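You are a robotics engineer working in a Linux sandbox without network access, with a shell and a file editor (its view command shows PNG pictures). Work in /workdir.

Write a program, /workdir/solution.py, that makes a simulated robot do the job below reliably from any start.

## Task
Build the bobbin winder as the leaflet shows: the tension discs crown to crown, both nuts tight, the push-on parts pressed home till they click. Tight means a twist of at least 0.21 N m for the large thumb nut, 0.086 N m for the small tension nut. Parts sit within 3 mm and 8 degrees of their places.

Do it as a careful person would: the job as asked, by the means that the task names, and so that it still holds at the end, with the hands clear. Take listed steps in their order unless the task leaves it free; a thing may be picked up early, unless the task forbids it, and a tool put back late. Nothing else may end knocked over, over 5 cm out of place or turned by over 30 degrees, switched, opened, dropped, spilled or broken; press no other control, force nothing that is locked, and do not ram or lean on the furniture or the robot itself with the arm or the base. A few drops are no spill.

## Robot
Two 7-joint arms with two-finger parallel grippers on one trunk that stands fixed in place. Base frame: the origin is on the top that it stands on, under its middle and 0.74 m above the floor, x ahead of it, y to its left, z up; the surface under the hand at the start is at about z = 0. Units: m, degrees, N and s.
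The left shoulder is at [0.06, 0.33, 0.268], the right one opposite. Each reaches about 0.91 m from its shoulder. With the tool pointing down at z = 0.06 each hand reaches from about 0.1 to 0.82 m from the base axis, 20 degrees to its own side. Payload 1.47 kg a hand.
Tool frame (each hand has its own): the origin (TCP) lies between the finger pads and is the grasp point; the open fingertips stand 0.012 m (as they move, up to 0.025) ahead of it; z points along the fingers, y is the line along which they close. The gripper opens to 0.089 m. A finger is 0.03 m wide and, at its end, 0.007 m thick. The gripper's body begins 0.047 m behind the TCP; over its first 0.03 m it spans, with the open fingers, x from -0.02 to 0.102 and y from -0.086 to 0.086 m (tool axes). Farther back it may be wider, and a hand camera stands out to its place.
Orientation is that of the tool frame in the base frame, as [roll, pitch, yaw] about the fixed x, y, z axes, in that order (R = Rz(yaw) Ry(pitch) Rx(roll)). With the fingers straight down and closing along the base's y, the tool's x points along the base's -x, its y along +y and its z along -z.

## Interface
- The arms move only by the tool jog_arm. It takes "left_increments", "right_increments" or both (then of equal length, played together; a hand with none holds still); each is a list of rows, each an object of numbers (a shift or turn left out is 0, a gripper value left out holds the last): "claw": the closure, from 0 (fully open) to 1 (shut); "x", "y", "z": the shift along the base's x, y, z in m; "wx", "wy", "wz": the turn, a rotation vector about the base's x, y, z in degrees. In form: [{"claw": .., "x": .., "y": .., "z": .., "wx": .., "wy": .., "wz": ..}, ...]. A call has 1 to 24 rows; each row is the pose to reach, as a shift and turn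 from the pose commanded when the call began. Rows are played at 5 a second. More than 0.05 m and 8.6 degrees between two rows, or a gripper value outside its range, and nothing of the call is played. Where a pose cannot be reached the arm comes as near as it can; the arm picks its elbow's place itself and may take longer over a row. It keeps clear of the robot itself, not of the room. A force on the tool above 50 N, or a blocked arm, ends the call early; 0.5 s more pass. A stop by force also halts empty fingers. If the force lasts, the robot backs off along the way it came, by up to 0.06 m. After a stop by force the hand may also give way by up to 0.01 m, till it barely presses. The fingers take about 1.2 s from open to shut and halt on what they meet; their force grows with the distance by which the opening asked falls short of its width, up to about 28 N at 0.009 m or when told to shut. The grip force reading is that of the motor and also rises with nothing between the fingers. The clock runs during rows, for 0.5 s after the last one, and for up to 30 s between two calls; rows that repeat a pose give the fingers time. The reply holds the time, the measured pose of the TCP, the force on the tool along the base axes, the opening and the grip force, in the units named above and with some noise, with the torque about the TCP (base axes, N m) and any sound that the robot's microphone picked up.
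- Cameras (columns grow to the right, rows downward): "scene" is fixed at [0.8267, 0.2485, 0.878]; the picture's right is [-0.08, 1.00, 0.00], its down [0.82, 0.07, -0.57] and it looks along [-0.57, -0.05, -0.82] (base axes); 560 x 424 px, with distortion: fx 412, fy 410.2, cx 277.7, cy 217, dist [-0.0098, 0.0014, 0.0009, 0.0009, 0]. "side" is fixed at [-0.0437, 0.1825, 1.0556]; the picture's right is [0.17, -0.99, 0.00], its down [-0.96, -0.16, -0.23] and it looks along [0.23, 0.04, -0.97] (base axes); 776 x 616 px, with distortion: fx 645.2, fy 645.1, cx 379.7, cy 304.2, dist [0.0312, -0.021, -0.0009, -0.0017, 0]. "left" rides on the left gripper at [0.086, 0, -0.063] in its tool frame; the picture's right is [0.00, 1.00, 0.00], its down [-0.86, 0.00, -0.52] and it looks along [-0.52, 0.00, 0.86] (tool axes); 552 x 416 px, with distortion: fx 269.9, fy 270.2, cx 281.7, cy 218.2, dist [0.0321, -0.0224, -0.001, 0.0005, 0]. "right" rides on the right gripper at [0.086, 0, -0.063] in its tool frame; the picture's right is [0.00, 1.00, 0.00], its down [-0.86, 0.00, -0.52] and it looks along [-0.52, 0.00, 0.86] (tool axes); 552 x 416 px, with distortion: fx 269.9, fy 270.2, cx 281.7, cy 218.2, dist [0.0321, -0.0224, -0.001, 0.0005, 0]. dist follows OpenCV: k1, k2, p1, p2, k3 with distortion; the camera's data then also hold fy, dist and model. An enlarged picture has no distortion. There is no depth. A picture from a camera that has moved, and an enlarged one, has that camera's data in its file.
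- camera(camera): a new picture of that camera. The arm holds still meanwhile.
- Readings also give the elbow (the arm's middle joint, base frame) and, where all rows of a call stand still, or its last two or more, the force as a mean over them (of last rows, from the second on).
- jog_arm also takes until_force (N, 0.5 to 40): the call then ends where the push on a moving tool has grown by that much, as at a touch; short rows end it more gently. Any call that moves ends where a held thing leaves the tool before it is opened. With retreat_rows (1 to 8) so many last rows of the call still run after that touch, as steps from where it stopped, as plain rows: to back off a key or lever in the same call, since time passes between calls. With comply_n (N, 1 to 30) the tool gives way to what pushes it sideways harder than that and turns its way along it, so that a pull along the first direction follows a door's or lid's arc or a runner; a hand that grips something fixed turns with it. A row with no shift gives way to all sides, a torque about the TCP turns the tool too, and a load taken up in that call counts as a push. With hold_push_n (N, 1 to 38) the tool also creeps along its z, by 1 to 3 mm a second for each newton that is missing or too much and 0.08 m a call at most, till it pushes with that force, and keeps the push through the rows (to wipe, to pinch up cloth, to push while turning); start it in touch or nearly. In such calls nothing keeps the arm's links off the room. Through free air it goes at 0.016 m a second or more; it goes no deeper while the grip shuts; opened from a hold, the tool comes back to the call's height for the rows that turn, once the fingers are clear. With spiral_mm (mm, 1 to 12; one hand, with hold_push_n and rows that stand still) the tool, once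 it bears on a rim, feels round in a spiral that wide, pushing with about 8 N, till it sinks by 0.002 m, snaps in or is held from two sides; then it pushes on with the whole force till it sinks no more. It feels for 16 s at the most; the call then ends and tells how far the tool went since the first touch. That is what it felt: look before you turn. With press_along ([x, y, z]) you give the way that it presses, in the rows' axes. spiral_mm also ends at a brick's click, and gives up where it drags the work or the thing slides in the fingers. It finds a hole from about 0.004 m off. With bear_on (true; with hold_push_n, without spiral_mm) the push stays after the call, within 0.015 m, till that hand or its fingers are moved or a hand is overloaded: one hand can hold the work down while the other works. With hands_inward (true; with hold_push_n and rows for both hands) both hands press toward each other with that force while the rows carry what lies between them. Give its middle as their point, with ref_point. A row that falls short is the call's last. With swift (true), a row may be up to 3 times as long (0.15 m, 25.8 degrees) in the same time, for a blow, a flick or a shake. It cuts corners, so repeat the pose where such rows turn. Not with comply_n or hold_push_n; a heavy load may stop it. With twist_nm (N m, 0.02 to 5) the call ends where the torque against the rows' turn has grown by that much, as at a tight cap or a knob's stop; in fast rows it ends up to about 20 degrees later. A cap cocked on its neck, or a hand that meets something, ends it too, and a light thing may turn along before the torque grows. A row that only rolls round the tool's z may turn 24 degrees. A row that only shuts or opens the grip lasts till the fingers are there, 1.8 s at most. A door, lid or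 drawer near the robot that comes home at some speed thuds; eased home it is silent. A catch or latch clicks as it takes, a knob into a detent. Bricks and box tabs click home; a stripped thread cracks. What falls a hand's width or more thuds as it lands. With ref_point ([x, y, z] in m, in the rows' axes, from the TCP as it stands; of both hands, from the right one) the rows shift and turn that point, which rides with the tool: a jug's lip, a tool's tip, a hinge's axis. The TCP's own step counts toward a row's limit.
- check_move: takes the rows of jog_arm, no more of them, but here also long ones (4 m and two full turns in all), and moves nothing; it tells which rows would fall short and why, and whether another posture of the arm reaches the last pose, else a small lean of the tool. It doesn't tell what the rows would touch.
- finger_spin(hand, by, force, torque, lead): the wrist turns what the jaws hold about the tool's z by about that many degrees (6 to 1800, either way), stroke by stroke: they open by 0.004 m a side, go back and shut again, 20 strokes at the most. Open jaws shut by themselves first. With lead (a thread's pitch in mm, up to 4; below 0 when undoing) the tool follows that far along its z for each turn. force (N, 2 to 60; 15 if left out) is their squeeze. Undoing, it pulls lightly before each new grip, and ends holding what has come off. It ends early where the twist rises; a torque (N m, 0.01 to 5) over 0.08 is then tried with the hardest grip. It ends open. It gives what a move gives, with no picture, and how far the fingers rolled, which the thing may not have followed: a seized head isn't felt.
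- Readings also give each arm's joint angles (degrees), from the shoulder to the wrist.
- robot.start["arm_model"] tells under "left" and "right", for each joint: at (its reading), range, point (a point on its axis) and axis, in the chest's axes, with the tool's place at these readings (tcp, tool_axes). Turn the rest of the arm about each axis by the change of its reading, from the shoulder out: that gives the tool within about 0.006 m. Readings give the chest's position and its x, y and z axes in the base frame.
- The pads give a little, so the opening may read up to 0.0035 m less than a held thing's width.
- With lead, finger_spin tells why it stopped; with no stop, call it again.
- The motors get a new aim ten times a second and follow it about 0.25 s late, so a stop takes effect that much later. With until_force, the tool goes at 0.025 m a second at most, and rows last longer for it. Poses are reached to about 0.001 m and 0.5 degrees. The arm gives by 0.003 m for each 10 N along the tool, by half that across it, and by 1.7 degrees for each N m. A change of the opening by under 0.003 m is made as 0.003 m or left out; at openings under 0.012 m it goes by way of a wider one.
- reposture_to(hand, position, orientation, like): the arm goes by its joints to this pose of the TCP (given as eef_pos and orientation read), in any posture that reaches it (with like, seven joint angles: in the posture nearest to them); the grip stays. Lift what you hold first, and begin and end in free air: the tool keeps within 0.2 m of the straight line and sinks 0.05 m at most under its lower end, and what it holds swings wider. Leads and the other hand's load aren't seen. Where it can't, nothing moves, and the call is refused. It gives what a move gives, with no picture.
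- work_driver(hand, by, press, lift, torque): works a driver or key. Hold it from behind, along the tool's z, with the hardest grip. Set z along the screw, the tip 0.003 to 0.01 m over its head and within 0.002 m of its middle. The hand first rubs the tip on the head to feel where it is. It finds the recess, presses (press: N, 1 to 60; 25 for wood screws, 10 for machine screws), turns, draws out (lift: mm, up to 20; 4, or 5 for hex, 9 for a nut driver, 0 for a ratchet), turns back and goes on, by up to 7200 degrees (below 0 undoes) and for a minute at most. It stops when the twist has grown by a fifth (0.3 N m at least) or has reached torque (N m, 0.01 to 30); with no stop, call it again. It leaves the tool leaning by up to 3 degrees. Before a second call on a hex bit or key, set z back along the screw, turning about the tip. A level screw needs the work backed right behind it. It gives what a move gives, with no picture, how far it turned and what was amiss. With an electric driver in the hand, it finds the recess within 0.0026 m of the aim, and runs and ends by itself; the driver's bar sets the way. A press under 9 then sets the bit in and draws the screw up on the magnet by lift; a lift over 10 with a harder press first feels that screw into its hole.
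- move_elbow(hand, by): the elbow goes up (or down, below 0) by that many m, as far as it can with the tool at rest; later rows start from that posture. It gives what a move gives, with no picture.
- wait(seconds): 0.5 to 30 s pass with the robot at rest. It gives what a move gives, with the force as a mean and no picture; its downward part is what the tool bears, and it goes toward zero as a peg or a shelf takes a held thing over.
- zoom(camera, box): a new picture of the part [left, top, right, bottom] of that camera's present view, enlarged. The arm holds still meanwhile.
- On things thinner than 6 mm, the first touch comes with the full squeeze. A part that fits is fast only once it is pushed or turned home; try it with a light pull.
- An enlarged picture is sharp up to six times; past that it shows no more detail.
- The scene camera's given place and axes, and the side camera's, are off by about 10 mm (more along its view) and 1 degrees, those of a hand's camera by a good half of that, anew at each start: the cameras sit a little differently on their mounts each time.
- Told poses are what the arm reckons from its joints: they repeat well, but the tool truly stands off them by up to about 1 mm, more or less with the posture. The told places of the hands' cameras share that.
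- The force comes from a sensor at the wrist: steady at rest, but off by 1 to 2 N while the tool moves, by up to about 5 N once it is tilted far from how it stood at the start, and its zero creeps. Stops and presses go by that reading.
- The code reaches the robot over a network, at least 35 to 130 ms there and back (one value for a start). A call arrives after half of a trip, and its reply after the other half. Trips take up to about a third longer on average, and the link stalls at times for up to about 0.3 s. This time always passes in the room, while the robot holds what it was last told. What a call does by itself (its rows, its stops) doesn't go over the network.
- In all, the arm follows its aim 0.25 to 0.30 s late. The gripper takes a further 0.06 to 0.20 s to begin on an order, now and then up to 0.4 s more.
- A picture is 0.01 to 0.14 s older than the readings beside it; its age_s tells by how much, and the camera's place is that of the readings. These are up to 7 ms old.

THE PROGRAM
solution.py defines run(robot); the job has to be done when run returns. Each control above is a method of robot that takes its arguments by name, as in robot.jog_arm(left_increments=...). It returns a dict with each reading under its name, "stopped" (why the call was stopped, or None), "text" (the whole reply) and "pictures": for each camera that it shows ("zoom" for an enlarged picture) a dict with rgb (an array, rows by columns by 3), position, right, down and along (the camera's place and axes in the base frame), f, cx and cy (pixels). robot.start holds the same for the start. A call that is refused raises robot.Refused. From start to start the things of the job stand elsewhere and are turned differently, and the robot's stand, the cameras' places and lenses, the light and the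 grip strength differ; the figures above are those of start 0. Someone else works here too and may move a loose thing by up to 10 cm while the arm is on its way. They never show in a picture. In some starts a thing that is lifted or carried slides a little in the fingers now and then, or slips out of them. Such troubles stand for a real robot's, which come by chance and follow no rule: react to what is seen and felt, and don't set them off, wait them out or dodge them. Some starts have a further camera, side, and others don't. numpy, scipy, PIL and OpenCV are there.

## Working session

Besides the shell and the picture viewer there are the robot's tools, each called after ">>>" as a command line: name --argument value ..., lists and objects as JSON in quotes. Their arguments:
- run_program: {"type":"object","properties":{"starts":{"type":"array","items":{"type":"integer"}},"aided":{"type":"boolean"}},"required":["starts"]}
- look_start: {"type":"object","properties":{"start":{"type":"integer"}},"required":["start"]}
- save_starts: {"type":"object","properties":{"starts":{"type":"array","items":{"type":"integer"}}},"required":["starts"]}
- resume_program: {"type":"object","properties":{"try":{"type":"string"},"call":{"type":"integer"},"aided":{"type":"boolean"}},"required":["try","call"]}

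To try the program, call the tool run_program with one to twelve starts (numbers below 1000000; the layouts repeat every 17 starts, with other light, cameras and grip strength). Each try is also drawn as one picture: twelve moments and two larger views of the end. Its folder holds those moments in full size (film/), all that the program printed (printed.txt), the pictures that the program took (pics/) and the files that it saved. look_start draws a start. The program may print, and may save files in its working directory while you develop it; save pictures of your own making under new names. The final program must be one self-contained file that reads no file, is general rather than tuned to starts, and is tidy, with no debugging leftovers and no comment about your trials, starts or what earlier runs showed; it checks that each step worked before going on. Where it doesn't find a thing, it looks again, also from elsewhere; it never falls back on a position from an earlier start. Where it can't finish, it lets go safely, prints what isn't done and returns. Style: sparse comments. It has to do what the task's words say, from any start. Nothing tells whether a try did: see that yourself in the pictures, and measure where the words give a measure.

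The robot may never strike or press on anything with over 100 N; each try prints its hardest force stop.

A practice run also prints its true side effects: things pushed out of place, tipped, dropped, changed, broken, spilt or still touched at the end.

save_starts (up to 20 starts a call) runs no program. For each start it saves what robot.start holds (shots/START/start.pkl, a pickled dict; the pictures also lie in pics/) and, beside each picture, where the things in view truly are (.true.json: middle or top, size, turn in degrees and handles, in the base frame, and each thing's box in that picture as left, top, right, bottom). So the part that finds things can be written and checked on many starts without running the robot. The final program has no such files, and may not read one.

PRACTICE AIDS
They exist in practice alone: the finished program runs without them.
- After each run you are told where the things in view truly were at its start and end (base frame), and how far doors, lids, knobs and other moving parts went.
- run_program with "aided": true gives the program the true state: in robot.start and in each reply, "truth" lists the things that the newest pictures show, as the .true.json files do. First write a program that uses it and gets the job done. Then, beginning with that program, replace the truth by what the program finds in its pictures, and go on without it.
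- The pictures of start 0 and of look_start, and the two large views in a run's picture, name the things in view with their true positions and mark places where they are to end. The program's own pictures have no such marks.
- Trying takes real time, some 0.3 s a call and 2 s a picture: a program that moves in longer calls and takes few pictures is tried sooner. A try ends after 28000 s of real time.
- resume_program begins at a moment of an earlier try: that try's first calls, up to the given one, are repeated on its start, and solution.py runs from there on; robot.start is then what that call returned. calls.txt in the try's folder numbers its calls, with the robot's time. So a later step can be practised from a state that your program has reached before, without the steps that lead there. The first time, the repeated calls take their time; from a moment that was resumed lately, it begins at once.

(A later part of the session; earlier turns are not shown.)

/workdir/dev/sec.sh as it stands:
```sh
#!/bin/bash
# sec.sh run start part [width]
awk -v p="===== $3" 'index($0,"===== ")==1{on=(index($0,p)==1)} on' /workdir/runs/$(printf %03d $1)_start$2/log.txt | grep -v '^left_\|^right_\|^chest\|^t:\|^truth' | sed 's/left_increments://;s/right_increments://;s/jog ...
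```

>>> run_program --starts '[21,38,18,20,23,28,31,32]'

```text
start 21: the program ran to its end; ended at 1377 s after 1164 calls; force stops 0; side effects: none; picture: runs/029_start21/film.png
truly, at the start (base frame, m): axle bush middle [0.188, 0.417, 0.012], turned -44.0 degrees; drive wheel middle [0.237, 0.133, 0.013], turned 10.0 degrees; flat washer middle [0.08, -0.04, 0.021], turned -90.0 degrees; bobbin spindle middle [0.006, 0.115, 0.018], turned -132.0 degrees; steel bobbin middle [0.239, 0.412, 0.006], turned -69.0 degrees; tension disc middle [0.08, -0.095, 0.022], turned -90.0 degrees; tension disc middle [0.08, -0.15, 0.022], turned -90.0 degrees; tension spring middle [0.161, -0.103, 0.019], turned -89.0 degrees; felt pad middle [0.135, -0.04, 0.022], turned -90.0 degrees; mint thread spool middle [0.29, -0.027, 0.028], turned -35.0 degrees; large thumb nut middle [-0.029, 0.277, 0.008], turned 19.0 degrees; crank knob middle [0.074, 0.455, 0.01], turned -31.0 degrees; rubber tyre middle [0.135, -0.15, 0.024], turned -90.0 degrees; small tension nut middle [0.261, 0.302, 0.006], turned -55.0 degrees; guide post middle [-0.048, -0.14, 0.007], turned 50.0 degrees; spool pin middle [0.19, -0.04, 0.047], turned -90.0 degrees
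truly, at the end (base frame, m): axle bush middle [0.115, 0.22, 0.03], turned -90.0 degrees; drive wheel middle [0.115, 0.22, 0.031], turned -95.0 degrees; flat washer middle [0.115, 0.22, 0.044], turned -84.0 degrees; bobbin spindle middle [0.115, 0.151, 0.034], turned 165.0 degrees; steel bobbin middle [0.115, 0.151, 0.044], turned -156.0 degrees; tension disc middle [0.08, -0.095, 0.022], turned -90.0 degrees; tension disc middle [0.08, -0.15, 0.022], turned -90.0 degrees; tension spring middle [0.161, -0.103, 0.019], turned -89.0 degrees; felt pad middle [0.135, -0.04, 0.022], turned -90.0 degrees; mint thread spool middle [0.29, -0.027, 0.028], turned -35.0 degrees; large thumb nut middle [0.115, 0.22, 0.058], turned 13.0 degrees; crank knob middle [0.074, 0.455, 0.01], turned -31.0 degrees; rubber tyre middle [0.115, 0.151, 0.022], turned -36.0 degrees; small tension nut middle [0.261, 0.302, 0.006], turned -55.0 degrees; guide post middle [-0.048, -0.14, 0.007], turned 50.0 degrees; spool pin middle [0.19, -0.04, 0.047], turned -90.0 degrees
On its bush the wheel cannot pass the arm's foot, so the bush comes off and goes in after it.
Stopped: the large nut does not come home. Not done: large nut, knob, lower disc, upper disc, spring, small nut, guide post, spool pin, felt, spool, stopper
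t 1377.3 cpu 147

start 38: the program ran to its end; ended at 732 s after 568 calls; force stops 0; side effects: none; picture: runs/029_start38/film.png
truly, at the start (base frame, m): axle bush middle [0.188, 0.417, 0.012], turned -44.0 degrees; drive wheel middle [0.237, 0.133, 0.013], turned 10.0 degrees; flat washer middle [0.08, -0.04, 0.021], turned -90.0 degrees; bobbin spindle middle [0.006, 0.115, 0.018], turned -132.0 degrees; steel bobbin middle [0.239, 0.412, 0.006], turned -69.0 degrees; tension disc middle [0.08, -0.095, 0.022], turned -90.0 degrees; tension disc middle [0.08, -0.15, 0.022], turned -90.0 degrees; tension spring middle [0.161, -0.103, 0.019], turned -89.0 degrees; felt pad middle [0.135, -0.04, 0.022], turned -90.0 degrees; mint thread spool middle [0.29, -0.027, 0.028], turned -35.0 degrees; large thumb nut middle [-0.029, 0.277, 0.008], turned 19.0 degrees; crank knob middle [0.074, 0.455, 0.01], turned -31.0 degrees; rubber tyre middle [0.135, -0.15, 0.024], turned -90.0 degrees; small tension nut middle [0.261, 0.302, 0.006], turned -55.0 degrees; guide post middle [-0.048, -0.14, 0.007], turned 50.0 degrees; spool pin middle [0.19, -0.04, 0.047], turned -90.0 degrees
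truly, at the end (base frame, m): axle bush middle [-0.164, -0.091, 0.012], turned -86.0 degrees; drive wheel middle [-0.114, -0.313, 0.011], turned 173.0 degrees; flat washer middle [0.08, -0.04, 0.021], turned -90.0 degrees; bobbin spindle middle [0.115, 0.151, 0.034], turned -167.0 degrees; steel bobbin middle [0.115, 0.151, 0.044], turned -157.0 degrees; tension disc middle [0.08, -0.095, 0.022], turned -90.0 degrees; tension disc middle [0.08, -0.15, 0.022], turned -90.0 degrees; tension spring middle [0.161, -0.103, 0.019], turned -89.0 degrees; felt pad middle [0.135, -0.04, 0.022], turned -90.0 degrees; mint thread spool middle [0.29, -0.027, 0.028], turned -35.0 degrees; large thumb nut middle [-0.029, 0.277, 0.008], turned 19.0 degrees; crank knob middle [0.074, 0.455, 0.01], turned -31.0 degrees; rubber tyre middle [0.115, 0.151, 0.022], turned -52.0 degrees; small tension nut middle [0.261, 0.302, 0.006], turned -55.0 degrees; guide post middle [-0.048, -0.14, 0.007], turned 50.0 degrees; spool pin middle [0.19, -0.04, 0.047], turned -90.0 degrees
On its bush the wheel cannot pass the arm's foot, so the bush comes off and goes in after it.
MISHAP 462.0 the wheel cannot be put on as it was held
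MISHAP 566.7 the wheel slipped out of the fingers
MISHAP 642.8 the wheel is not where it was
MISHAP 651.4 the wheel is out of reach
MISHAP 656.8 the wheel is out of reach
MISHAP 662.0 the wheel is out of reach
MISHAP 667.2 the wheel is out of reach
MISHAP 672.5 the wheel is out of reach
MISHAP 677.8 the wheel is out of reach
MISHAP 683.0 the wheel is out of reach
MISHAP 688.2 the wheel is out of reach
MISHAP 693.4 the wheel is out of reach
MISHAP 698.6 the wheel is out of reach
MISHAP 703.7 the wheel is out of reach
MISHAP 708.9 the wheel is out of reach
MISHAP 714.0 the wheel is out of reach
Stopped: the wheel is out of reach. Not done: wheel, bush, washer, large nut, knob, lower disc, upper disc, spring, small nut, guide post, spool pin, felt, spool, stopper
t 732.0 cpu 273

start 18: the program ran to its end; ended at 1210 s after 789 calls; force stops 0; side effects: none; picture: runs/029_start18/film.png
truly, at the start (base frame, m): axle bush middle [0.351, 0.41, 0.012], turned 74.0 degrees; drive wheel middle [0.566, 0.261, 0.013], turned -118.0 degrees; flat washer middle [0.17, 0.057, 0.021], turned -135.0 degrees; bobbin spindle middle [0.567, 0.488, 0.018], turned -50.0 degrees; steel bobbin middle [0.394, 0.006, 0.006], turned 11.0 degrees; tension disc middle [0.131, 0.018, 0.022], turned -135.0 degrees; tension disc middle [0.092, -0.021, 0.022], turned -135.0 degrees; tension spring middle [0.154, -0.026, 0.019], turned -145.0 degrees; felt pad middle [0.209, 0.018, 0.022], turned -135.0 degrees; mint thread spool middle [0.492, 0.124, 0.028], turned -96.0 degrees; large thumb nut middle [0.335, 0.293, 0.008], turned -168.0 degrees; crank knob middle [0.324, 0.49, 0.01], turned 124.0 degrees; rubber tyre middle [0.131, -0.06, 0.024], turned -135.0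 degrees; small tension nut middle [0.352, 0.348, 0.006], turned -11.0 degrees; guide post middle [-0.02, 0.137, 0.007], turned -162.0 degrees; spool pin middle [0.247, -0.021, 0.047], turned -135.0 degrees
truly, at the end (base frame, m): axle bush middle [0.378, 0.216, 0.03], turned 44.0 degrees; drive wheel middle [0.378, 0.215, 0.032], turned -135.0 degrees; flat washer middle [0.379, 0.215, 0.043], turned -116.0 degrees; bobbin spindle middle [0.329, 0.166, 0.034], turned -58.0 degrees; steel bobbin middle [0.329, 0.167, 0.044], turned -6.0 degrees; tension disc middle [0.269, 0.152, 0.026], turned -104.0 degrees; tension disc middle [0.269, 0.152, 0.03], turned -141.0 degrees; tension spring middle [0.269, 0.152, 0.039], turned -76.0 degrees; felt pad middle [0.263, 0.083, 0.022], turned -106.0 degrees; mint thread spool middle [0.263, 0.084, 0.052], turned -144.0 degrees; large thumb nut middle [0.378, 0.216, 0.052], turned 167.0 degrees; crank knob middle [0.348, 0.185, 0.044], turned -134.0 degrees; rubber tyre middle [0.329, 0.166, 0.022], turned -50.0 degrees; small tension nut middle [0.269, 0.152, 0.052], turned 173.0 degrees; guide post middle [0.317, 0.105, 0.025], turned -18.0 degrees; spool pin middle [0.263, 0.084, 0.047], turned -135.0 degrees
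The bobbin winder is built.
t 1209.5 cpu 107

start 20: the program ran to its end; ended at 1254 s after 845 calls; force stops 0; side effects: none; picture: runs/029_start20/film.png
truly, at the start (base frame, m): axle bush middle [0.418, 0.122, 0.012], turned 162.0 degrees; drive wheel middle [0.417, 0.393, 0.013], turned -12.0 degrees; flat washer middle [0.28, 0.01, 0.021], turned -90.0 degrees; bobbin spindle middle [0.445, 0.254, 0.018], turned 60.0 degrees; steel bobbin middle [0.501, 0.179, 0.006], turned -55.0 degrees; tension disc middle [0.28, -0.045, 0.022], turned -90.0 degrees; tension disc middle [0.28, -0.1, 0.022], turned -90.0 degrees; tension spring middle [0.324, -0.058, 0.019], turned -79.0 degrees; felt pad middle [0.335, 0.01, 0.022], turned -90.0 degrees; mint thread spool middle [0.489, 0.089, 0.028], turned 119.0 degrees; large thumb nut middle [0.281, 0.552, 0.008], turned -81.0 degrees; crank knob middle [0.174, 0.341, 0.01], turned -138.0 degrees; rubber tyre middle [0.335, -0.1, 0.024], turned -90.0 degrees; small tension nut middle [0.322, 0.416, 0.006], turned -7.0 degrees; guide post middle [0.459, -0.041, 0.007], turned 17.0 degrees; spool pin middle [0.39, 0.01, 0.047], turned -90.0 degrees
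truly, at the end (base frame, m): axle bush middle [0.315, 0.27, 0.03], turned -161.0 degrees; drive wheel middle [0.314, 0.27, 0.031], turned -89.0 degrees; flat washer middle [0.315, 0.27, 0.043], turned -80.0 degrees; bobbin spindle middle [0.315, 0.201, 0.034], turned 33.0 degrees; steel bobbin middle [0.316, 0.201, 0.044], turned -11.0 degrees; tension disc middle [0.283, 0.148, 0.026], turned -65.0 degrees; tension disc middle [0.283, 0.148, 0.03], turned -72.0 degrees; tension spring middle [0.283, 0.148, 0.039], turned -30.0 degrees; felt pad middle [0.328, 0.095, 0.022], turned -91.0 degrees; mint thread spool middle [0.327, 0.094, 0.052], turned 135.0 degrees; large thumb nut middle [0.315, 0.27, 0.052], turned -101.0 degrees; crank knob middle [0.315, 0.228, 0.045], turned -87.0 degrees; rubber tyre middle [0.315, 0.201, 0.022], turned -99.0 degrees; small tension nut middle [0.283, 0.148, 0.052], turned -158.0 degrees; guide post middle [0.35, 0.148, 0.025], turned -175.0 degrees; spool pin middle [0.327, 0.094, 0.047], turned -69.0 degrees
The bobbin winder is built.
t 1254.2 cpu 163

start 23: the program ran to its end; ended at 1449 s after 962 calls; force stops 0; side effects: none; picture: runs/029_start23/film.png
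truly, at the start (base frame, m): axle bush middle [0.399, 0.599, 0.012], turned -72.0 degrees; drive wheel middle [0.414, 0.415, 0.013], turned 57.0 degrees; flat washer middle [0.28, 0.01, 0.021], turned -90.0 degrees; bobbin spindle middle [0.45, 0.198, 0.018], turned -92.0 degrees; steel bobbin middle [0.227, 0.256, 0.006], turned 124.0 degrees; tension disc middle [0.28, -0.045, 0.022], turned -90.0 degrees; tension disc middle [0.28, -0.1, 0.022], turned -90.0 degrees; tension spring middle [0.341, -0.062, 0.019], turned -98.0 degrees; felt pad middle [0.335, 0.01, 0.022], turned -90.0 degrees; mint thread spool middle [0.131, 0.095, 0.028], turned 139.0 degrees; large thumb nut middle [0.198, 0.176, 0.008], turned -39.0 degrees; crank knob middle [0.263, 0.375, 0.01], turned -100.0 degrees; rubber tyre middle [0.335, -0.1, 0.024], turned -90.0 degrees; small tension nut middle [0.255, 0.488, 0.006], turned -124.0 degrees; guide post middle [0.213, 0.12, 0.007], turned 79.0 degrees; spool pin middle [0.39, 0.01, 0.047], turned -90.0 degrees
truly, at the end (base frame, m): axle bush middle [0.315, 0.27, 0.03], turned -166.0 degrees; drive wheel middle [0.315, 0.27, 0.032], turned -89.0 degrees; flat washer middle [0.315, 0.27, 0.043], turned -68.0 degrees; bobbin spindle middle [0.315, 0.201, 0.034], turned -124.0 degrees; steel bobbin middle [0.315, 0.2, 0.044], turned 108.0 degrees; tension disc middle [0.283, 0.148, 0.026], turned -100.0 degrees; tension disc middle [0.283, 0.148, 0.03], turned -107.0 degrees; tension spring middle [0.283, 0.147, 0.039], turned -61.0 degrees; felt pad middle [0.327, 0.095, 0.022], turned -76.0 degrees; mint thread spool middle [0.326, 0.095, 0.052], turned 145.0 degrees; large thumb nut middle [0.315, 0.27, 0.052], turned -73.0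 degrees; crank knob middle [0.316, 0.227, 0.044], turned -89.0 degrees; rubber tyre middle [0.315, 0.201, 0.022], turned -99.0 degrees; small tension nut middle [0.283, 0.148, 0.052], turned -2.0 degrees; guide post middle [0.35, 0.148, 0.025], turned -29.0 degrees; spool pin middle [0.327, 0.095, 0.047], turned -95.0 degrees
MISHAP 140.6 the bush slipped out of the fingers
MISHAP 171.4 the fingers missed the bush
MISHAP 211.8 the bush slipped out of the fingers
MISHAP 256.7 the bush slipped out of the fingers
The bobbin winder is built.
t 1448.8 cpu 201

start 28: the program ran to its end; ended at 1527 s after 1076 calls; force stops 0; side effects: none; picture: runs/029_start28/film.png
truly, at the start (base frame, m): axle bush middle [0.308, 0.417, 0.012], turned 93.0 degrees; drive wheel middle [0.386, 0.307, 0.013], turned -142.0 degrees; flat washer middle [0.23, 0.01, 0.021], turned -90.0 degrees; bobbin spindle middle [0.394, 0.116, 0.018], turned 39.0 degrees; steel bobbin middle [0.348, 0.421, 0.006], turned -44.0 degrees; tension disc middle [0.23, -0.045, 0.022], turned -90.0 degrees; tension disc middle [0.23, -0.1, 0.022], turned -90.0 degrees; tension spring middle [0.273, -0.044, 0.019], turned -92.0 degrees; felt pad middle [0.285, 0.01, 0.022], turned -90.0 degrees; mint thread spool middle [0.139, -0.133, 0.028], turned 146.0 degrees; crank knob middle [0.089, 0.21, 0.01], turned 57.0 degrees; rubber tyre middle [0.319, -0.101, 0.016], turned -91.0 degrees; small tension nut middle [0.205, 0.371, 0.006], turned 54.0 degrees; guide post middle [0.17, 0.169, 0.007], turned 56.0 degrees; spool pin middle [0.34, 0.01, 0.047], turned -90.0 degrees; spool stopper middle [0.334, -0.054, 0.019], turned -83.0 degrees
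truly, at the end (base frame, m): axle bush middle [0.265, 0.27, 0.03], turned 86.0 degrees; drive wheel middle [0.264, 0.27, 0.031], turned -90.0 degrees; flat washer middle [0.265, 0.271, 0.043], turned -75.0 degrees; bobbin spindle middle [0.265, 0.201, 0.034], turned 42.0 degrees; steel bobbin middle [0.265, 0.2, 0.044], turned -156.0 degrees; tension disc middle [0.233, 0.148, 0.026], turned -83.0 degrees; tension disc middle [0.233, 0.148, 0.03], turned -92.0 degrees; tension spring middle [0.233, 0.148, 0.039], turned -69.0 degrees; felt pad middle [0.28, 0.097, 0.037], turned -120.0 degrees; mint thread spool middle [0.139, -0.133, 0.028], turned 146.0 degrees; large thumb nut middle [0.265, 0.27, 0.052], turned 60.0 degrees; crank knob middle [0.264, 0.227, 0.044], turned -106.0 degrees; rubber tyre middle [0.265, 0.201, 0.022], turned -1.0 degrees; small tension nut middle [0.233, 0.148, 0.052], turned -40.0 degrees; guide post middle [0.3, 0.148, 0.025], turned -66.0 degrees; spool pin middle [0.273, 0.099, 0.048], turned -76.0 degrees
MISHAP 816.6 the fingers missed the spring
MISHAP 1400.8 the felt is not in its place
Stopped: the felt was not found. Not done: felt, spool, stopper
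t 1527.2 cpu 225

start 31: the program ran to its end; ended at 1286 s after 881 calls; force stops 0; side effects: none; picture: runs/029_start31/film.png
truly, at the start (base frame, m): axle bush middle [0.542, 0.489, 0.012], turned 58.0 degrees; drive wheel middle [0.722, 0.265, 0.013], turned -159.0 degrees; flat washer middle [0.17, 0.057, 0.021], turned -135.0 degrees; bobbin spindle middle [0.582, 0.349, 0.018], turned -119.0 degrees; steel bobbin middle [0.439, 0.305, 0.006], turned 84.0 degrees; tension disc middle [0.131, 0.018, 0.022], turned -135.0 degrees; tension disc middle [0.092, -0.021, 0.022], turned -135.0 degrees; tension spring middle [0.162, -0.008, 0.019], turned -130.0 degrees; felt pad middle [0.209, 0.018, 0.022], turned -135.0 degrees; mint thread spool middle [0.143, -0.194, 0.028], turned 89.0 degrees; large thumb nut middle [0.241, 0.218, 0.008], turned 16.0 degrees; crank knob middle [0.536, 0.278, 0.01], turned -76.0 degrees; rubber tyre middle [0.131, -0.06, 0.024], turned -135.0 degrees; small tension nut middle [0.329, 0.451, 0.006], turned 25.0 degrees; guide post middle [0.323, 0.025, 0.007], turned -134.0 degrees; spool pin middle [0.247, -0.021, 0.047], turned -135.0 degrees
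truly, at the end (base frame, m): axle bush middle [0.378, 0.216, 0.03], turned 25.0 degrees; drive wheel middle [0.378, 0.215, 0.031], turned -136.0 degrees; flat washer middle [0.379, 0.216, 0.043], turned -53.0 degrees; bobbin spindle middle [0.329, 0.166, 0.034], turned -116.0 degrees; steel bobbin middle [0.329, 0.167, 0.044], turned 76.0 degrees; tension disc middle [0.269, 0.152, 0.026], turned -98.0 degrees; tension disc middle [0.269, 0.152, 0.03], turned -125.0 degrees; tension spring middle [0.269, 0.152, 0.039], turned -78.0 degrees; felt pad middle [0.263, 0.083, 0.022], turned -120.0 degrees; mint thread spool middle [0.262, 0.083, 0.052], turned 81.0 degrees; large thumb nut middle [0.378, 0.216, 0.052], turned -18.0 degrees; crank knob middle [0.347, 0.186, 0.045], turned -135.0 degrees; rubber tyre middle [0.329, 0.166, 0.022], turned -40.0 degrees; small tension nut middle [0.269, 0.152, 0.052], turned 128.0 degrees; guide post middle [0.317, 0.105, 0.025], turned -151.0 degrees; spool pin middle [0.263, 0.083, 0.047], turned -129.0 degrees
The bobbin winder is built.
t 1286.3 cpu 101

start 32: the program ran to its end; ended at 1153 s after 787 calls; force stops 0; side effects: none; picture: runs/029_start32/film.png
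truly, at the start (base frame, m): axle bush middle [0.477, 0.108, 0.012], turned -117.0 degrees; drive wheel middle [0.552, 0.252, 0.013], turned -154.0 degrees; flat washer middle [0.169, 0.056, 0.021], turned -138.0 degrees; bobbin spindle middle [0.178, 0.173, 0.018], turned -25.0 degrees; steel bobbin middle [0.327, 0.32, 0.006], turned 128.0 degrees; tension disc middle [0.131, 0.018, 0.022], turned -135.0 degrees; tension disc middle [0.092, -0.021, 0.022], turned -135.0 degrees; tension spring middle [0.149, -0.024, 0.019], turned -142.0 degrees; felt pad middle [0.209, 0.018, 0.022], turned -135.0 degrees; mint thread spool middle [0.284, -0.133, 0.028], turned -49.0 degrees; large thumb nut middle [0.374, 0.339, 0.008], turned -50.0 degrees; crank knob middle [0.221, 0.307, 0.01], turned -102.0 degrees; rubber tyre middle [0.131, -0.06, 0.024], turned -135.0 degrees; small tension nut middle [0.597, 0.415, 0.006], turned -4.0 degrees; guide post middle [0.45, 0.132, 0.007], turned -125.0 degrees; spool pin middle [0.247, -0.021, 0.047], turned -135.0 degrees
truly, at the end (base frame, m): axle bush middle [0.378, 0.216, 0.03], turned -92.0 degrees; drive wheel middle [0.378, 0.216, 0.031], turned -133.0 degrees; flat washer middle [0.379, 0.215, 0.043], turned -135.0 degrees; bobbin spindle middle [0.329, 0.167, 0.034], turned -40.0 degrees; steel bobbin middle [0.329, 0.167, 0.044], turned 121.0 degrees; tension disc middle [0.27, 0.152, 0.026], turned -108.0 degrees; tension disc middle [0.269, 0.152, 0.03], turned -142.0 degrees; tension spring middle [0.269, 0.153, 0.039], turned -74.0 degrees; felt pad middle [0.263, 0.083, 0.022], turned -120.0 degrees; mint thread spool middle [0.263, 0.084, 0.052], turned -68.0 degrees; large thumb nut middle [0.378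, 0.216, 0.052], turned -70.0 degrees; crank knob middle [0.349, 0.185, 0.044], turned 49.0 degrees; rubber tyre middle [0.329, 0.167, 0.022], turned -58.0 degrees; small tension nut middle [0.269, 0.152, 0.052], turned -171.0 degrees; guide post middle [0.317, 0.105, 0.025], turned 12.0 degrees; spool pin middle [0.263, 0.084, 0.047], turned -139.0 degrees
The bobbin winder is built.
t 1153.3 cpu 89
```

```bash
cd /workdir; python3 dev/summ.py 29 | cut -c1-400; dev/sec.sh 29 28 "spool pin" 200 | head -120
```

```text
18 tyre:E1 knob:E0P1 guide p:E1 spool p:E1 stopper:E1 | {'large nut': [(0.45, -0.9)], 'small nut': [(0.15, 1.0)]} | {} | tilt 2.4 bare 0.83 capped 52.33 angle 0.4 | []
20 tyre:E1 knob:E0P1 guide p:E1 spool p:E1 stopper:E1 | {'large nut': [(0.38, 0.7)], 'small nut': [(0.19, 0.3)]} | {} | tilt 0.2 bare -7.01 capped 53.46 angle 0.8 | ['REARRANGE guide post']
21 tyre:E1 | {'large nut': [(0.01, 8.0), (0.03, 5.0), (0.04, 5.6), (0.05, 5.0), (0.02, 5.1), (0.01, 5.0), (0.02, 5.1), (0.02, 5.2), (0.04, 5.0), (0.01, 4.6), (0.02, 4.5), (0.03, 4.7), (0.03, 4.6), (0.03, 4.5), (0.04, 4.0), (0.02, 4.6)]} | {'large nut': (4.8, 1.5, 0.78)} |  | ['press bush -0.99', 'REARRANGE large nut']
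23 tyre:E0P1 knob:E0P1 guide p:E1 spool p:E1 stopper:E1 | {'large nut': [(0.32, -3.7)], 'small nut': [(0.13, 1.6)]} | {'bobbin': (-0.3, 4.3, 0.69), 'large nut': (-1.2, 1.0, 0.8), 'stopper': (1.9, 0.6, 0.86)} | tilt 2.1 bare -1.92 capped 51.44 angle 1.4 | ['bush:heard: thud', 'REARRANGE guide post']
28 tyre:E0P1 knob:E0P1 guide p:E1 spool p:E1 | {'large nut': [(0.34, -0.1)], 'small nut': [(0.13, 0.8)]} | {} | tilt 1.6 bare 3.61 capped 52.14 angle 0.0 | ['REARRANGE guide post', 'REARRANGE guide post']
31 tyre:E0P1 knob:E0P1 guide p:E0P1 spool p:E1 stopper:E1 | {'large nut': [(0.37, -2.5)], 'small nut': [(0.15, 0.9)]} | {'large nut': (-1.3, 1.5, 0.71), 'spool pin': (1.3, 0.2, 0.76), 'felt': (1.6, 0.2, 0.92)} | tilt 0.1 bare 0.08 capped 57.58 angle -0.5 | []
32 tyre:E0P1 knob:E1 guide p:E1 spool p:E1 stopper:E1 | {'large nut': [(0.42, -0.9)], 'small nut': [(0.13, 3.0)]} | {'large nut': (-1.2, 0.7, 0.8)} | tilt 1.9 bare -6.21 capped 50.74 angle 1.8 | []
38 tyre:E0P1 | {} | {} |  | ['wheel:heard: thud, thud']
===== spool pin 1271.0 179.403635106
 [1278.7] reposture_to hand:left like:[39, 16, 2, 115, -4, 93, -2] -> [314.3 134.1 137.2] w21.7 F [ 0.4 -1.1 -3.7] dq 0.0 | 
 [1280.3] reposture_to hand:left like:[49, 9, 0, 120, -1, 63, -4] -> [345.2 2.5 138.1] w21.7 F [ 0.6 -0.7 -2.2] dq 2.0 | 
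 [1281.7] jog 2r:claw=0.80 -> [345.3 2.5 138.1] w17.5 F [ 0.7 -0.6 -2.3] | 
 [1282.8] wait seconds:0.5 -> [345.3 2.5 138.1] w17.5 F [ 0.8 -0.5 -2.1] | 
 view 173 left at [339. 11. 35.] 116.60000000000001
 seen [339. 11. 35.] [('spool pin', 142, np.float64(0.85), 0, [340.1, 10.4, 35.1])]
PICK spool pin left cost 3.5 lean 12 off [ 0.65 -0.61 0. ] [-0. 0. 0.] grip [ 0.15 0. 52.04]
 [1283.9] jog 1r:x=0.65 y=-0.61 z=-12.45 wx=-0.00 wy=0.00 -> [346.2 1.5 125.6] w17.5 F [ 0.5 -0.6 -1.8] | 
 [1287.9] jog 17r:z=-67.55 until_force:4 -> [345.9 1.7 57.7] w17.5 F [ 0.5 -0.5 -1.8] | 
 [1289.2] jog 3r:z=-3.00 until_force:3 -> [346.2 1.7 54.4] w17.5 F [ 0.2 -0.4 -2. ] | 
 [1291.2] jog 3r:claw=1.00 -> [346.1 1.5 55.4] w6.5 F [ 0.7 -0.5 -2.1] | 
 [1292.4] wait seconds:0.5 -> [346.1 1.5 55.4] w6.5 F [ 0.7 -0.6 -2.3] | 
 view 174 left at [340. 10. 35.] 108.0
GRIP spool pin rest [-0.59 -0.15 -0.01 -0. 0.05 0.01] 0.63
 [1293.6] jog 2r:z=6.00 -> [346.1 2. 60.9] w6.5 F [ 0.4 -0.8 -2.3] | 
 [1294.8] jog 2r:z=77.00 -> [345.8 1.6 138.3] w6.5 F [ 0.7 -0.6 -2.2] | 
 [1297.1] reposture_to hand:left like:[46, -8, 0, 143, 2, 57, 5] -> [285.2 87.1 119.5] w6.5 F [ 0.3 -1.2 -2.5] dq 2.0 | 
 [1298.3] wait seconds:0.5 -> [285.2 87.1 119.5] w6.5 F [ 0.2 -1.2 -2.3] | 
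 view 175 left at [277. 95. 99.] 108.0
 likely [ 0. 0.04 0.1 0.01 0.01 -0.09] 0.60 free [-5.86 -0.03 4.16 -0.21 6.24 0.47] 0.67
GRIP spool pin [ 0. 0.04 0.1 0.01 0.01 -0.09] 0.60
 view 176 left at [277. 95. 12.] 34
HOME spool pin [0.28 0.12] 0.68 26
 [1300.4] jog 2r:x=0.91 y=-0.21 z=-49.55 wx=-0.01 wy=0.03 -> [286.1 88.1 69.4] w6.5 F [ 0.3 -0.4 -2.6] | 
 ease h 13.58 off [-0.35 0.21] F [0. 0. 0.] drift [0. 0.] rot [ 0.05 0.02 -0.02] w 6.5 
 [1301.4] jog 2r:x=-0.10 y=-0.18 z=-2.00 -> [286. 86.8 68.2] w6.5 F [ 0.3 -0.8 -2.4] | 
 ease h 12.36 off [1.01 0.18] F [ 0. -0.4 0.2] drift [-0.1 -0.18] rot [-0.02 -0.06 -0.02] w 6.5 
 [1302.5] jog 2r:x=-0.11 y=0.48 z=-2.00 wx=0.00 wy=0.00 wz=-0.00 -> [285.7 86.8 65.8] w6.5 F [ 0.6 -0.7 -2.4] | 
 ease h 9.96 off [ 1.01 -0.12] F [ 0.3 -0.3 0.2] drift [-0.19 0.28] rot [-0.02 -0.06 -0.02] w 6.5 
 [1303.6] jog 2r:x=0.10 y=0.47 z=-2.00 -> [285.8 88. 63.4] w6.5 F [-1.4 -0.3 -2.3] | 
 ease h 7.60 off [-0.25 -0.21] F [-1.7 0.1 0.3] drift [-0.09 0.75] rot [ 0.04 0.15 -0.09] w 6.5 
 [1304.6] jog 2r:x=-0.11 y=-0.10 z=-2.00 wx=0.00 wy=0.00 wz=-0.00 -> [285.5 88.1 62.8] w6.5 F [-0.6 0. 0.4] | 
 ease h 7.00 off [-0.41 -0.46] F [-0.9 0.4 3. ] drift [-0.19 0.63] rot [ 0.11 0.09 -0.02] w 6.5 stuck
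 [1305.7] jog 2r:x=-0.74 y=0.70 z=-1.50 wx=0.13 wy=0.13 wz=-0.00 -> [285.6 88.2 62. ] w6.5 F [ 0.7 -1. 0.8] | 
 ease h 6.18 off [-0.45 -0.29] F [ 0.4 -0.6 3.4] drift [-0.07 0.48] rot [ 0.05 0.02 -0.02] w 6.5 
 [1306.7] jog 2r:x=0.63 y=-0.73 z=-1.96 wx=-0.07 wy=-0.07 wz=0.00 -> [285.8 87.9 61.2] w6.5 F [-1.4 1.1 5.4] | 
 ease h 5.46 off [-0.38 -0.37] F [-1.7 1.5 8. ] drift [0.13 0.18] rot [ 0.3 0.32 -0.02] w 6.5 
 [1307.8] jog 2r:x=-0.65 y=0.62 z=-1.98 wx=0.10 wy=0.10 wz=-0.00 -> [285.8 87.8 60.8] w6.5 F [-1.7 1.4 9.4] | 
 ease h 5.06 off [-0.28 -0.37] F [-2. 1.8 12. ] drift [0.11 0.17] rot [ 0.3 0.32 -0.02] w 6.5 stuck
 [1308.8] jog 2r:x=-1.50 y=0.66 z=-1.45 wx=0.15 wy=0.17 wz=-3.00 -> [285.6 87.4 60.3] w6.5 F [-1.2 0.9 10.7] | 
 ease h 4.58 off [-0.29 -0.33] F [-1.5 1.3 13.3] drift [0.05 0.24] rot [ 0.31 0.45 -2.69] w 6.5 stuck
 [1309.9] jog 2r:x=0.58 y=1.09 z=-1.41 wx=0.06 wy=-0.01 wz=6.00 -> [286.4 88.2 59.6] w6.5 F [-0.4 0.1 13. ] | 
 ease h 3.88 off [-0.22 -0.26] F [-0.7 0.5 15.6] drift [0.03 0.26] rot [0.28 0.47 2.81] w 6.5 
 [1311.0] jog 2r:x=-0.16 y=-0.68 z=-1.90 wx=-0.04 wy=-0.01 wz=-3.00 -> [286.2 87.9 59.2] w6.5 F [-1.4 0.8 15.5] | 
 ease h 3.50 off [-0.31 -0.26] F [-1.7 1.2 18.1] drift [0.08 0.2 ] rot [0.28 0.6 0.33] w 6.5 stuck
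 [1312.0] jog 2r:x=-0.53 y=1.27 z=-1.41 wx=0.15 wy=0.11 wz=3.00 -> [286.5 88.2 58.8] w6.5 F [ 0.4 1.6 17.6] | 
 ease h 3.10 off [-0.24 -0.26] F [ 0.1 2. 20.2] drift [0.01 0.19] rot [0.34 0.55 3.01] w 6.5 stuck
 [1313.1] jog 2r:x=-0.92 y=-0.49 z=-1.37 wx=-0.01 wy=0.09 wz=-6.00 -> [285.6 87.3 56.2] w6.5 F [-0.2 0. 13.3] | heard: snap
 ease h 0.46 off [-0.11 -0.27] F [-0.5 0.4 15.9] drift [0.15 0.31] rot [ 0.24 0.38 -2.59] w 6.5 
 [1314.3] jog 3r:x=3.67 y=-2.80 z=7.44 wx=-0.49 wy=-0.51 wz=3.01 -> [285.7 87.7 56.1] w6.5 F [-1.8 1. -0.6] | 
EASED spool pin h 0.46 way 8 lift 0.0 snaps 1
 [1315.6] jog 2r:claw=0.84 -> [286.3 87.2 56.2] w14.8 F [ 0.4 -0.9 -1.8] | 
 [1316.7] jog 2r:z=63.09 -> [286.2 87.6 119.8] w14.8 F [ 0.7 -1.2 -2.3] | 
 [1317.8] wait seconds:0.5 -> [286.4 87.5 119.4] w14.8 F [ 0.7 -1. -2.2] | 
 view 177 left at [276. 95. 35.] 116.60000000000001
 common shift [-0.09 0.35 -0.44]
CHECK spool pin [ 0.11 -0.18 1.19 0.41 0.52 0. ] 0.83
```

```bash
cd /workdir && dev/sec.sh 29 28 "felt" 200 | head -75
```

```text
===== felt 1317.8 189.155222615
 [1321.8] reposture_to hand:left like:[43, -9, 3, 142, 2, 60, 5] -> [286.7 87.3 135.9] w14.8 F [ 0.3 -0.8 -2.1] dq 0.0 | 
 [1323.8] reposture_to hand:left like:[55, -8, 0, 142, 0, 46, 15] -> [283.8 11.8 136.1] w14.8 F [ 0.6 -0.9 -1.7] dq 3.0 | 
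 [1324.8] reposture_to hand:left like:[55, -4, 0, 143, 0, 41, 15] -> [284.1 11.3 110.8] w14.8 F [ 1.1 -0.6 -1.1] dq 3.0 | 
 [1326.4] jog 2r:claw=0.52 -> [283.9 11.3 110.7] w42.9 F [ 1.1 -0.4 -1.3] | 
 [1327.6] wait seconds:0.5 -> [283.9 11.3 110.7] w42.9 F [ 1. -0.4 -1.4] | 
 view 178 left at [284. 11. 22.] 57.2
 seen [284. 11. 22.] [('felt', 132, np.float64(0.95), 0, [284.8, 10.2, 22.0])]
PICK felt left cost 8.1 lean 0 off [ 1.14 -1.01 0. ] [ 0. 0. -0.] grip [-0. 0. 22.85]
 [1328.8] jog 2r:x=1.14 y=-1.01 z=-54.00 wx=0.00 wy=0.00 -> [285.1 10.1 56.7] w42.9 F [ 1. -1. -1.6] | 
 [1330.1] jog 3r:z=-11.00 until_force:4 -> [285.2 10.5 45.6] w42.9 F [ 0.5 -0.5 -1.7] | 
 [1331.3] jog 3r:z=-3.00 until_force:3 -> [285.4 10.3 43.2] w42.9 F [ 0.5 -0.5 -1.2] | 
 [1333.2] jog 3r:claw=1.00 -> [285.3 10.5 43.1] w31.9 F [ 0.5 -0.2 -1.4] | 
 [1334.3] wait seconds:0.5 -> [285.3 10.5 43.1] w31.9 F [ 0.4 -0.4 -1.2] | 
 view 179 left at [285. 11. 22.] 54.0
GRIP felt rest [-0.33 0.03 -0.1 0.25 -0.29 0. ] 0.88
 [1335.6] jog 2r:z=6.00 -> [285. 10.6 48.7] w31.5 F [ 0.7 -0.4 -1.5] | 
 [1337.4] jog 2r:z=62.00 -> [285.3 10.4 110.7] w31.5 F [ 0.5 -0.5 -1.9] | 
 [1339.0] reposture_to hand:left like:[47, -22, 0, 154, 0, 49, 4] -> [277.3 95.1 140. ] w31.5 F [ 0.8 -0.4 -1.9] dq 1.0 | 
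 [1340.3] wait seconds:0.5 -> [277.2 94.7 140. ] w31.5 F [ 1. -0.4 -1.7] | 
 view 180 left at [277. 95. 119.] 54.0
 likely [ 0.04 -0. -0.06 0.06 0.04 0.01] 0.92 free [ 0.32 0.01 -0.34 0.15 0.33 0.01] 0.91
GRIP felt [ 0.04 -0. -0.06 0.06 0.04 0.01] 0.92
 view 181 left at [278. 94. 84.] 34
HOME felt [ 3.04 -2.82] 0.70 41
 [1343.5] jog 1r:x=5.33 y=-4.63 z=-21.68 wx=1.86 wy=2.09 wz=0.00 -> [282.3 90.1 118.5] w31.5 F [ 0.8 -0.4 -1.7] | 
 ease h 75.44 off [ 0.3 -0.16] F [0. 0. 0.] drift [0. 0.] rot [-0.12 0.03 -0.12] w 31.5 
 [1344.6] jog 2r:y=0.23 z=-2.00 -> [281.8 90.9 116.3] w31.5 F [ 0.5 -0.5 -1.7] | 
 ease h 73.19 off [-0.41 -0.56] F [-0.3 -0.1 0. ] drift [0.08 0.15] rot [-0.12 0.03 -0.22] w 31.5 
 [1345.6] jog 2r:x=0.16 y=-0.14 z=-2.00 -> [282.6 89.8 114. ] w31.5 F [ 0.5 -0.8 -1.6] | 
 ease h 70.98 off [0.77 0.34] F [-0.3 -0.4 0.1] drift [ 0.33 -0.07] rot [-0.12 0.03 -0.22] w 31.5 
 [1346.7] jog 2r:x=-0.30 y=0.43 z=-1.98 wx=0.00 wy=0.00 wz=-0.00 -> [282.8 90.8 113.7] w31.5 F [ 0.2 -0.8 0.7] | 
 ease h 70.64 off [-0.19 0.58] F [-0.6 -0.4 2.4] drift [0.12 0.27] rot [-0.19 -0.04 -0.22] w 31.5 stuck
 [1347.7] jog 2r:x=-1.13 y=0.66 z=-1.50 wx=0.15 wy=0.14 wz=-0.00 -> [282. 90.6 113.8] w31.5 F [ 1.1 -0.3 4.5] | 
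 ease h 70.72 off [-0.07 -0.31] F [0.3 0.1 6.2] drift [-0.24 0.13] rot [ 0.02 0.17 -0.12] w 31.5 stuck
 [1348.8] jog 2r:x=-0.35 y=0.56 z=-1.57 wx=0.24 wy=-0.04 wz=2.99 -> [282.1 90.9 113.7] w31.5 F [ 0.2 -0.7 5.9] | 
 ease h 70.61 off [-0.39 -0.28] F [-0.6 -0.3 7.6] drift [-0.04 0.11] rot [0.29 0.19 3.07] w 31.5 stuck
 [1349.8] jog 2r:x=-0.20 y=-0.02 z=-1.60 wx=-0.26 wy=0.30 wz=-5.99 -> [282.7 89.9 113.5] w31.9 F [ 0.6 -0.6 9.7] | 
 ease h 70.48 off [0.54 0.49] F [-0.2 -0.2 11.4] drift [ 0.02 -0.13] rot [ 0.09 0.1 -3.12] w 31.9 stuck
 [1350.9] jog 2r:x=-0.80 y=0.85 z=-1.61 wx=0.40 wy=-0.18 wz=5.99 -> [282.4 90.3 113.2] w31.9 F [ 0.3 -1.2 11.4] | 
 ease h 70.15 off [0.16 0.15] F [-0.5 -0.8 13.1] drift [-0.25 0.12] rot [ 0.45 -0.08 3.05] w 31.9 stuck
 [1352.0] jog 2r:x=-0.44 y=0.24 z=-1.67 wx=-0.26 wy=0.32 wz=-5.99 -> [282.4 90.5 112.6] w31.5 F [ 0.2 -0.2 13.9] | 
 ease h 69.54 off [0.06 0.14] F [-0.6 0.2 15.6] drift [-0.38 0.1 ] rot [-0.12 0.31 -3.1 ] w 31.5 
 [1353.0] jog 2r:x=-0.14 y=0.06 z=-2.19 wx=0.13 wy=-0.16 wz=2.99 -> [282.4 90.4 110.7] w31.5 F [ 0.6 -0.5 13.4] | 
 ease h 67.65 off [0.25 0.22] F [-0.2 -0.1 15.1] drift [-0.52 0.16] rot [ 0.02 0.17 -0.12] w 31.5 
 [1354.1] jog 2r:x=-0.17 y=0.14 z=-2.19 wx=-0.01 wy=-0.01 wz=0.00 -> [282.5 90.5 109.6] w31.5 F [ 0.2 0.5 16.1] | 
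 ease h 66.55 off [0.2 0.37] F [-0.6 0.9 17.8] drift [-0.66 0.27] rot [ 0.02 0.17 -0.12] w 31.5 
 [1355.1] jog 2r:x=-0.70 y=0.65 z=-2.20 wx=0.07 wy=0.07 wz=-0.00 -> [281.9 90.8 108.4] w31.5 F [ 1.5 0.5 17.4] | 
 ease h 65.31 off [ 0. -0.12] F [ 0.7 0.9 19.1] drift [-0.92 0.48] rot [-0.12 0.03 -0.12] w 31.5 
 [1356.2] jog 2r:x=-0.12 y=0.37 z=-2.24 wx=0.03 wy=0.03 wz=-0.00 -> [282.1 90.6 107.3] w31.5 F [ 0.9 1.3 20.2] | 
 ease h 64.23 off [0.25 0.13] F [ 0.1 1.7 21.9] drift [-0.78 0.59] rot [-0.12 0.03 -0.12] w 31.5 
 [1357.2] jog 2r:x=-0.51 y=0.79 z=-2.26 wx=0.07 wy=0.07 wz=-0.00 -> [282.3 91.1 105.7] w31.5 F [-1. 0.8 23. ] | 
 ease h 62.63 off [-0.16 0.38] F [-1.8 1.2 24.7] drift [-0.83 0.91] rot [-0.19 0.1 -0.11] w 31.5 
 [1358.3] jog 2r:x=-0.86 y=0.53 z=-2.30 wx=0.07 wy=0.07 wz=-0.00 -> [282.1 91. 104.6] w31.5 F [ 0.7 1.6 24.2] | 
 ease h 61.52 off [0.01 0.31] F [-0.1 2. 25.9] drift [-1.23 0.98] rot [-0.26 -0.12 -0.02] w 31.5 
 [1359.4] jog 2r:x=-0.42 y=0.50 z=-2.35 wx=0.03 wy=0.03 wz=-0.00 -> [276.3 95.8 89.4] w31.5 F [ 2. -1.3 -1.1] | 
 ease h 45.91 off [-4.39 -5.04] F [ 1.2 -0.9 0.6] drift [-1.4 1.22] rot [ 0.29 0.46 -0.12] w 31.5 
 [1361.6] jog 8r:x=4.64 y=-4.57 z=-29.24 wx=-0.69 wy=-0.64 wz=0.01 until_force:4 -> [281.2 91.6 59.5] w31.5 F [ 0.5 -0.8 -1.5] | 
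 ease h 16.44 off [1.18 1.39] F [-0.3 -0.4 0.2] drift [ 1.26 -1.08] rot [-0.19 -0.04 -0.12] w 31.5 
 [1362.7] jog 2r:x=-0.84 y=0.64 z=-1.90 wx=0.01 wy=0.00 wz=-0.00 -> [280.2 92.5 57.4] w31.5 F [ 0. -0.6 -1.5] | 
 ease h 14.26 off [0.34 0.45] F [-0.8 -0.2 0.2] drift [ 0.53 -0.54] rot [-0.12 0.03 -0.12] w 31.5 
EASED felt h 14.26 way 70 lift 14.0 snaps 0
 [1364.2] jog 2r:claw=0.56 -> [280.3 92.4 57.4] w39.1 F [ 0.1 -0.6 -1.3] | 
 [1365.5] jog 3r:z=82.48 -> [280.4 92.6 140.3] w39.1 F [ 0.5 -0.8 -1.9] | 
 [1366.7] wait seconds:0.5 -> [280.4 92.5 140. ] w39.1 F [ 0.6 -0.7 -2. ] | 
 view 182 left at [277. 95. 22.] 57.2
 common shift [-0.34 -0.28 0. ]
CHECK felt [-0.03 -0.05 1.02 0.34 1.05 0. ] 0.11
 [1375.0] reposture_to hand:left like:[48, -29, 0, 150, 0, 59, -132] -> [269.8 94.3 192.8] w39.1 F [ 0.5 -0.3 -1.8] dq 0.0 | 
 [1376.9] jog 2r:claw=0.00 -> [269.8 94.2 192.6] w88.5 F [ 0.4 -0.2 -1.8] | 
 [1378.0] wait seconds:0.5 -> [269.8 94.2 192.6] w88.5 F [ 0.4 -0.2 -1.9] | 
 view 183 left at [277. 95. 57.] 127.2
 common shift [ 0.42 -0.06 0.1 ]
CHECK felt [ 1.93 -1.98 45.43 12.01 0.35 0.01] 0.25
 [1389.0] reposture_to hand:left like:[46, -28, 0, 149, 0, 59, 106] -> [280.9 101.2 191.8] w88.5 F [ 0.4 -0.7 -1.5] dq 3.0 | 
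```

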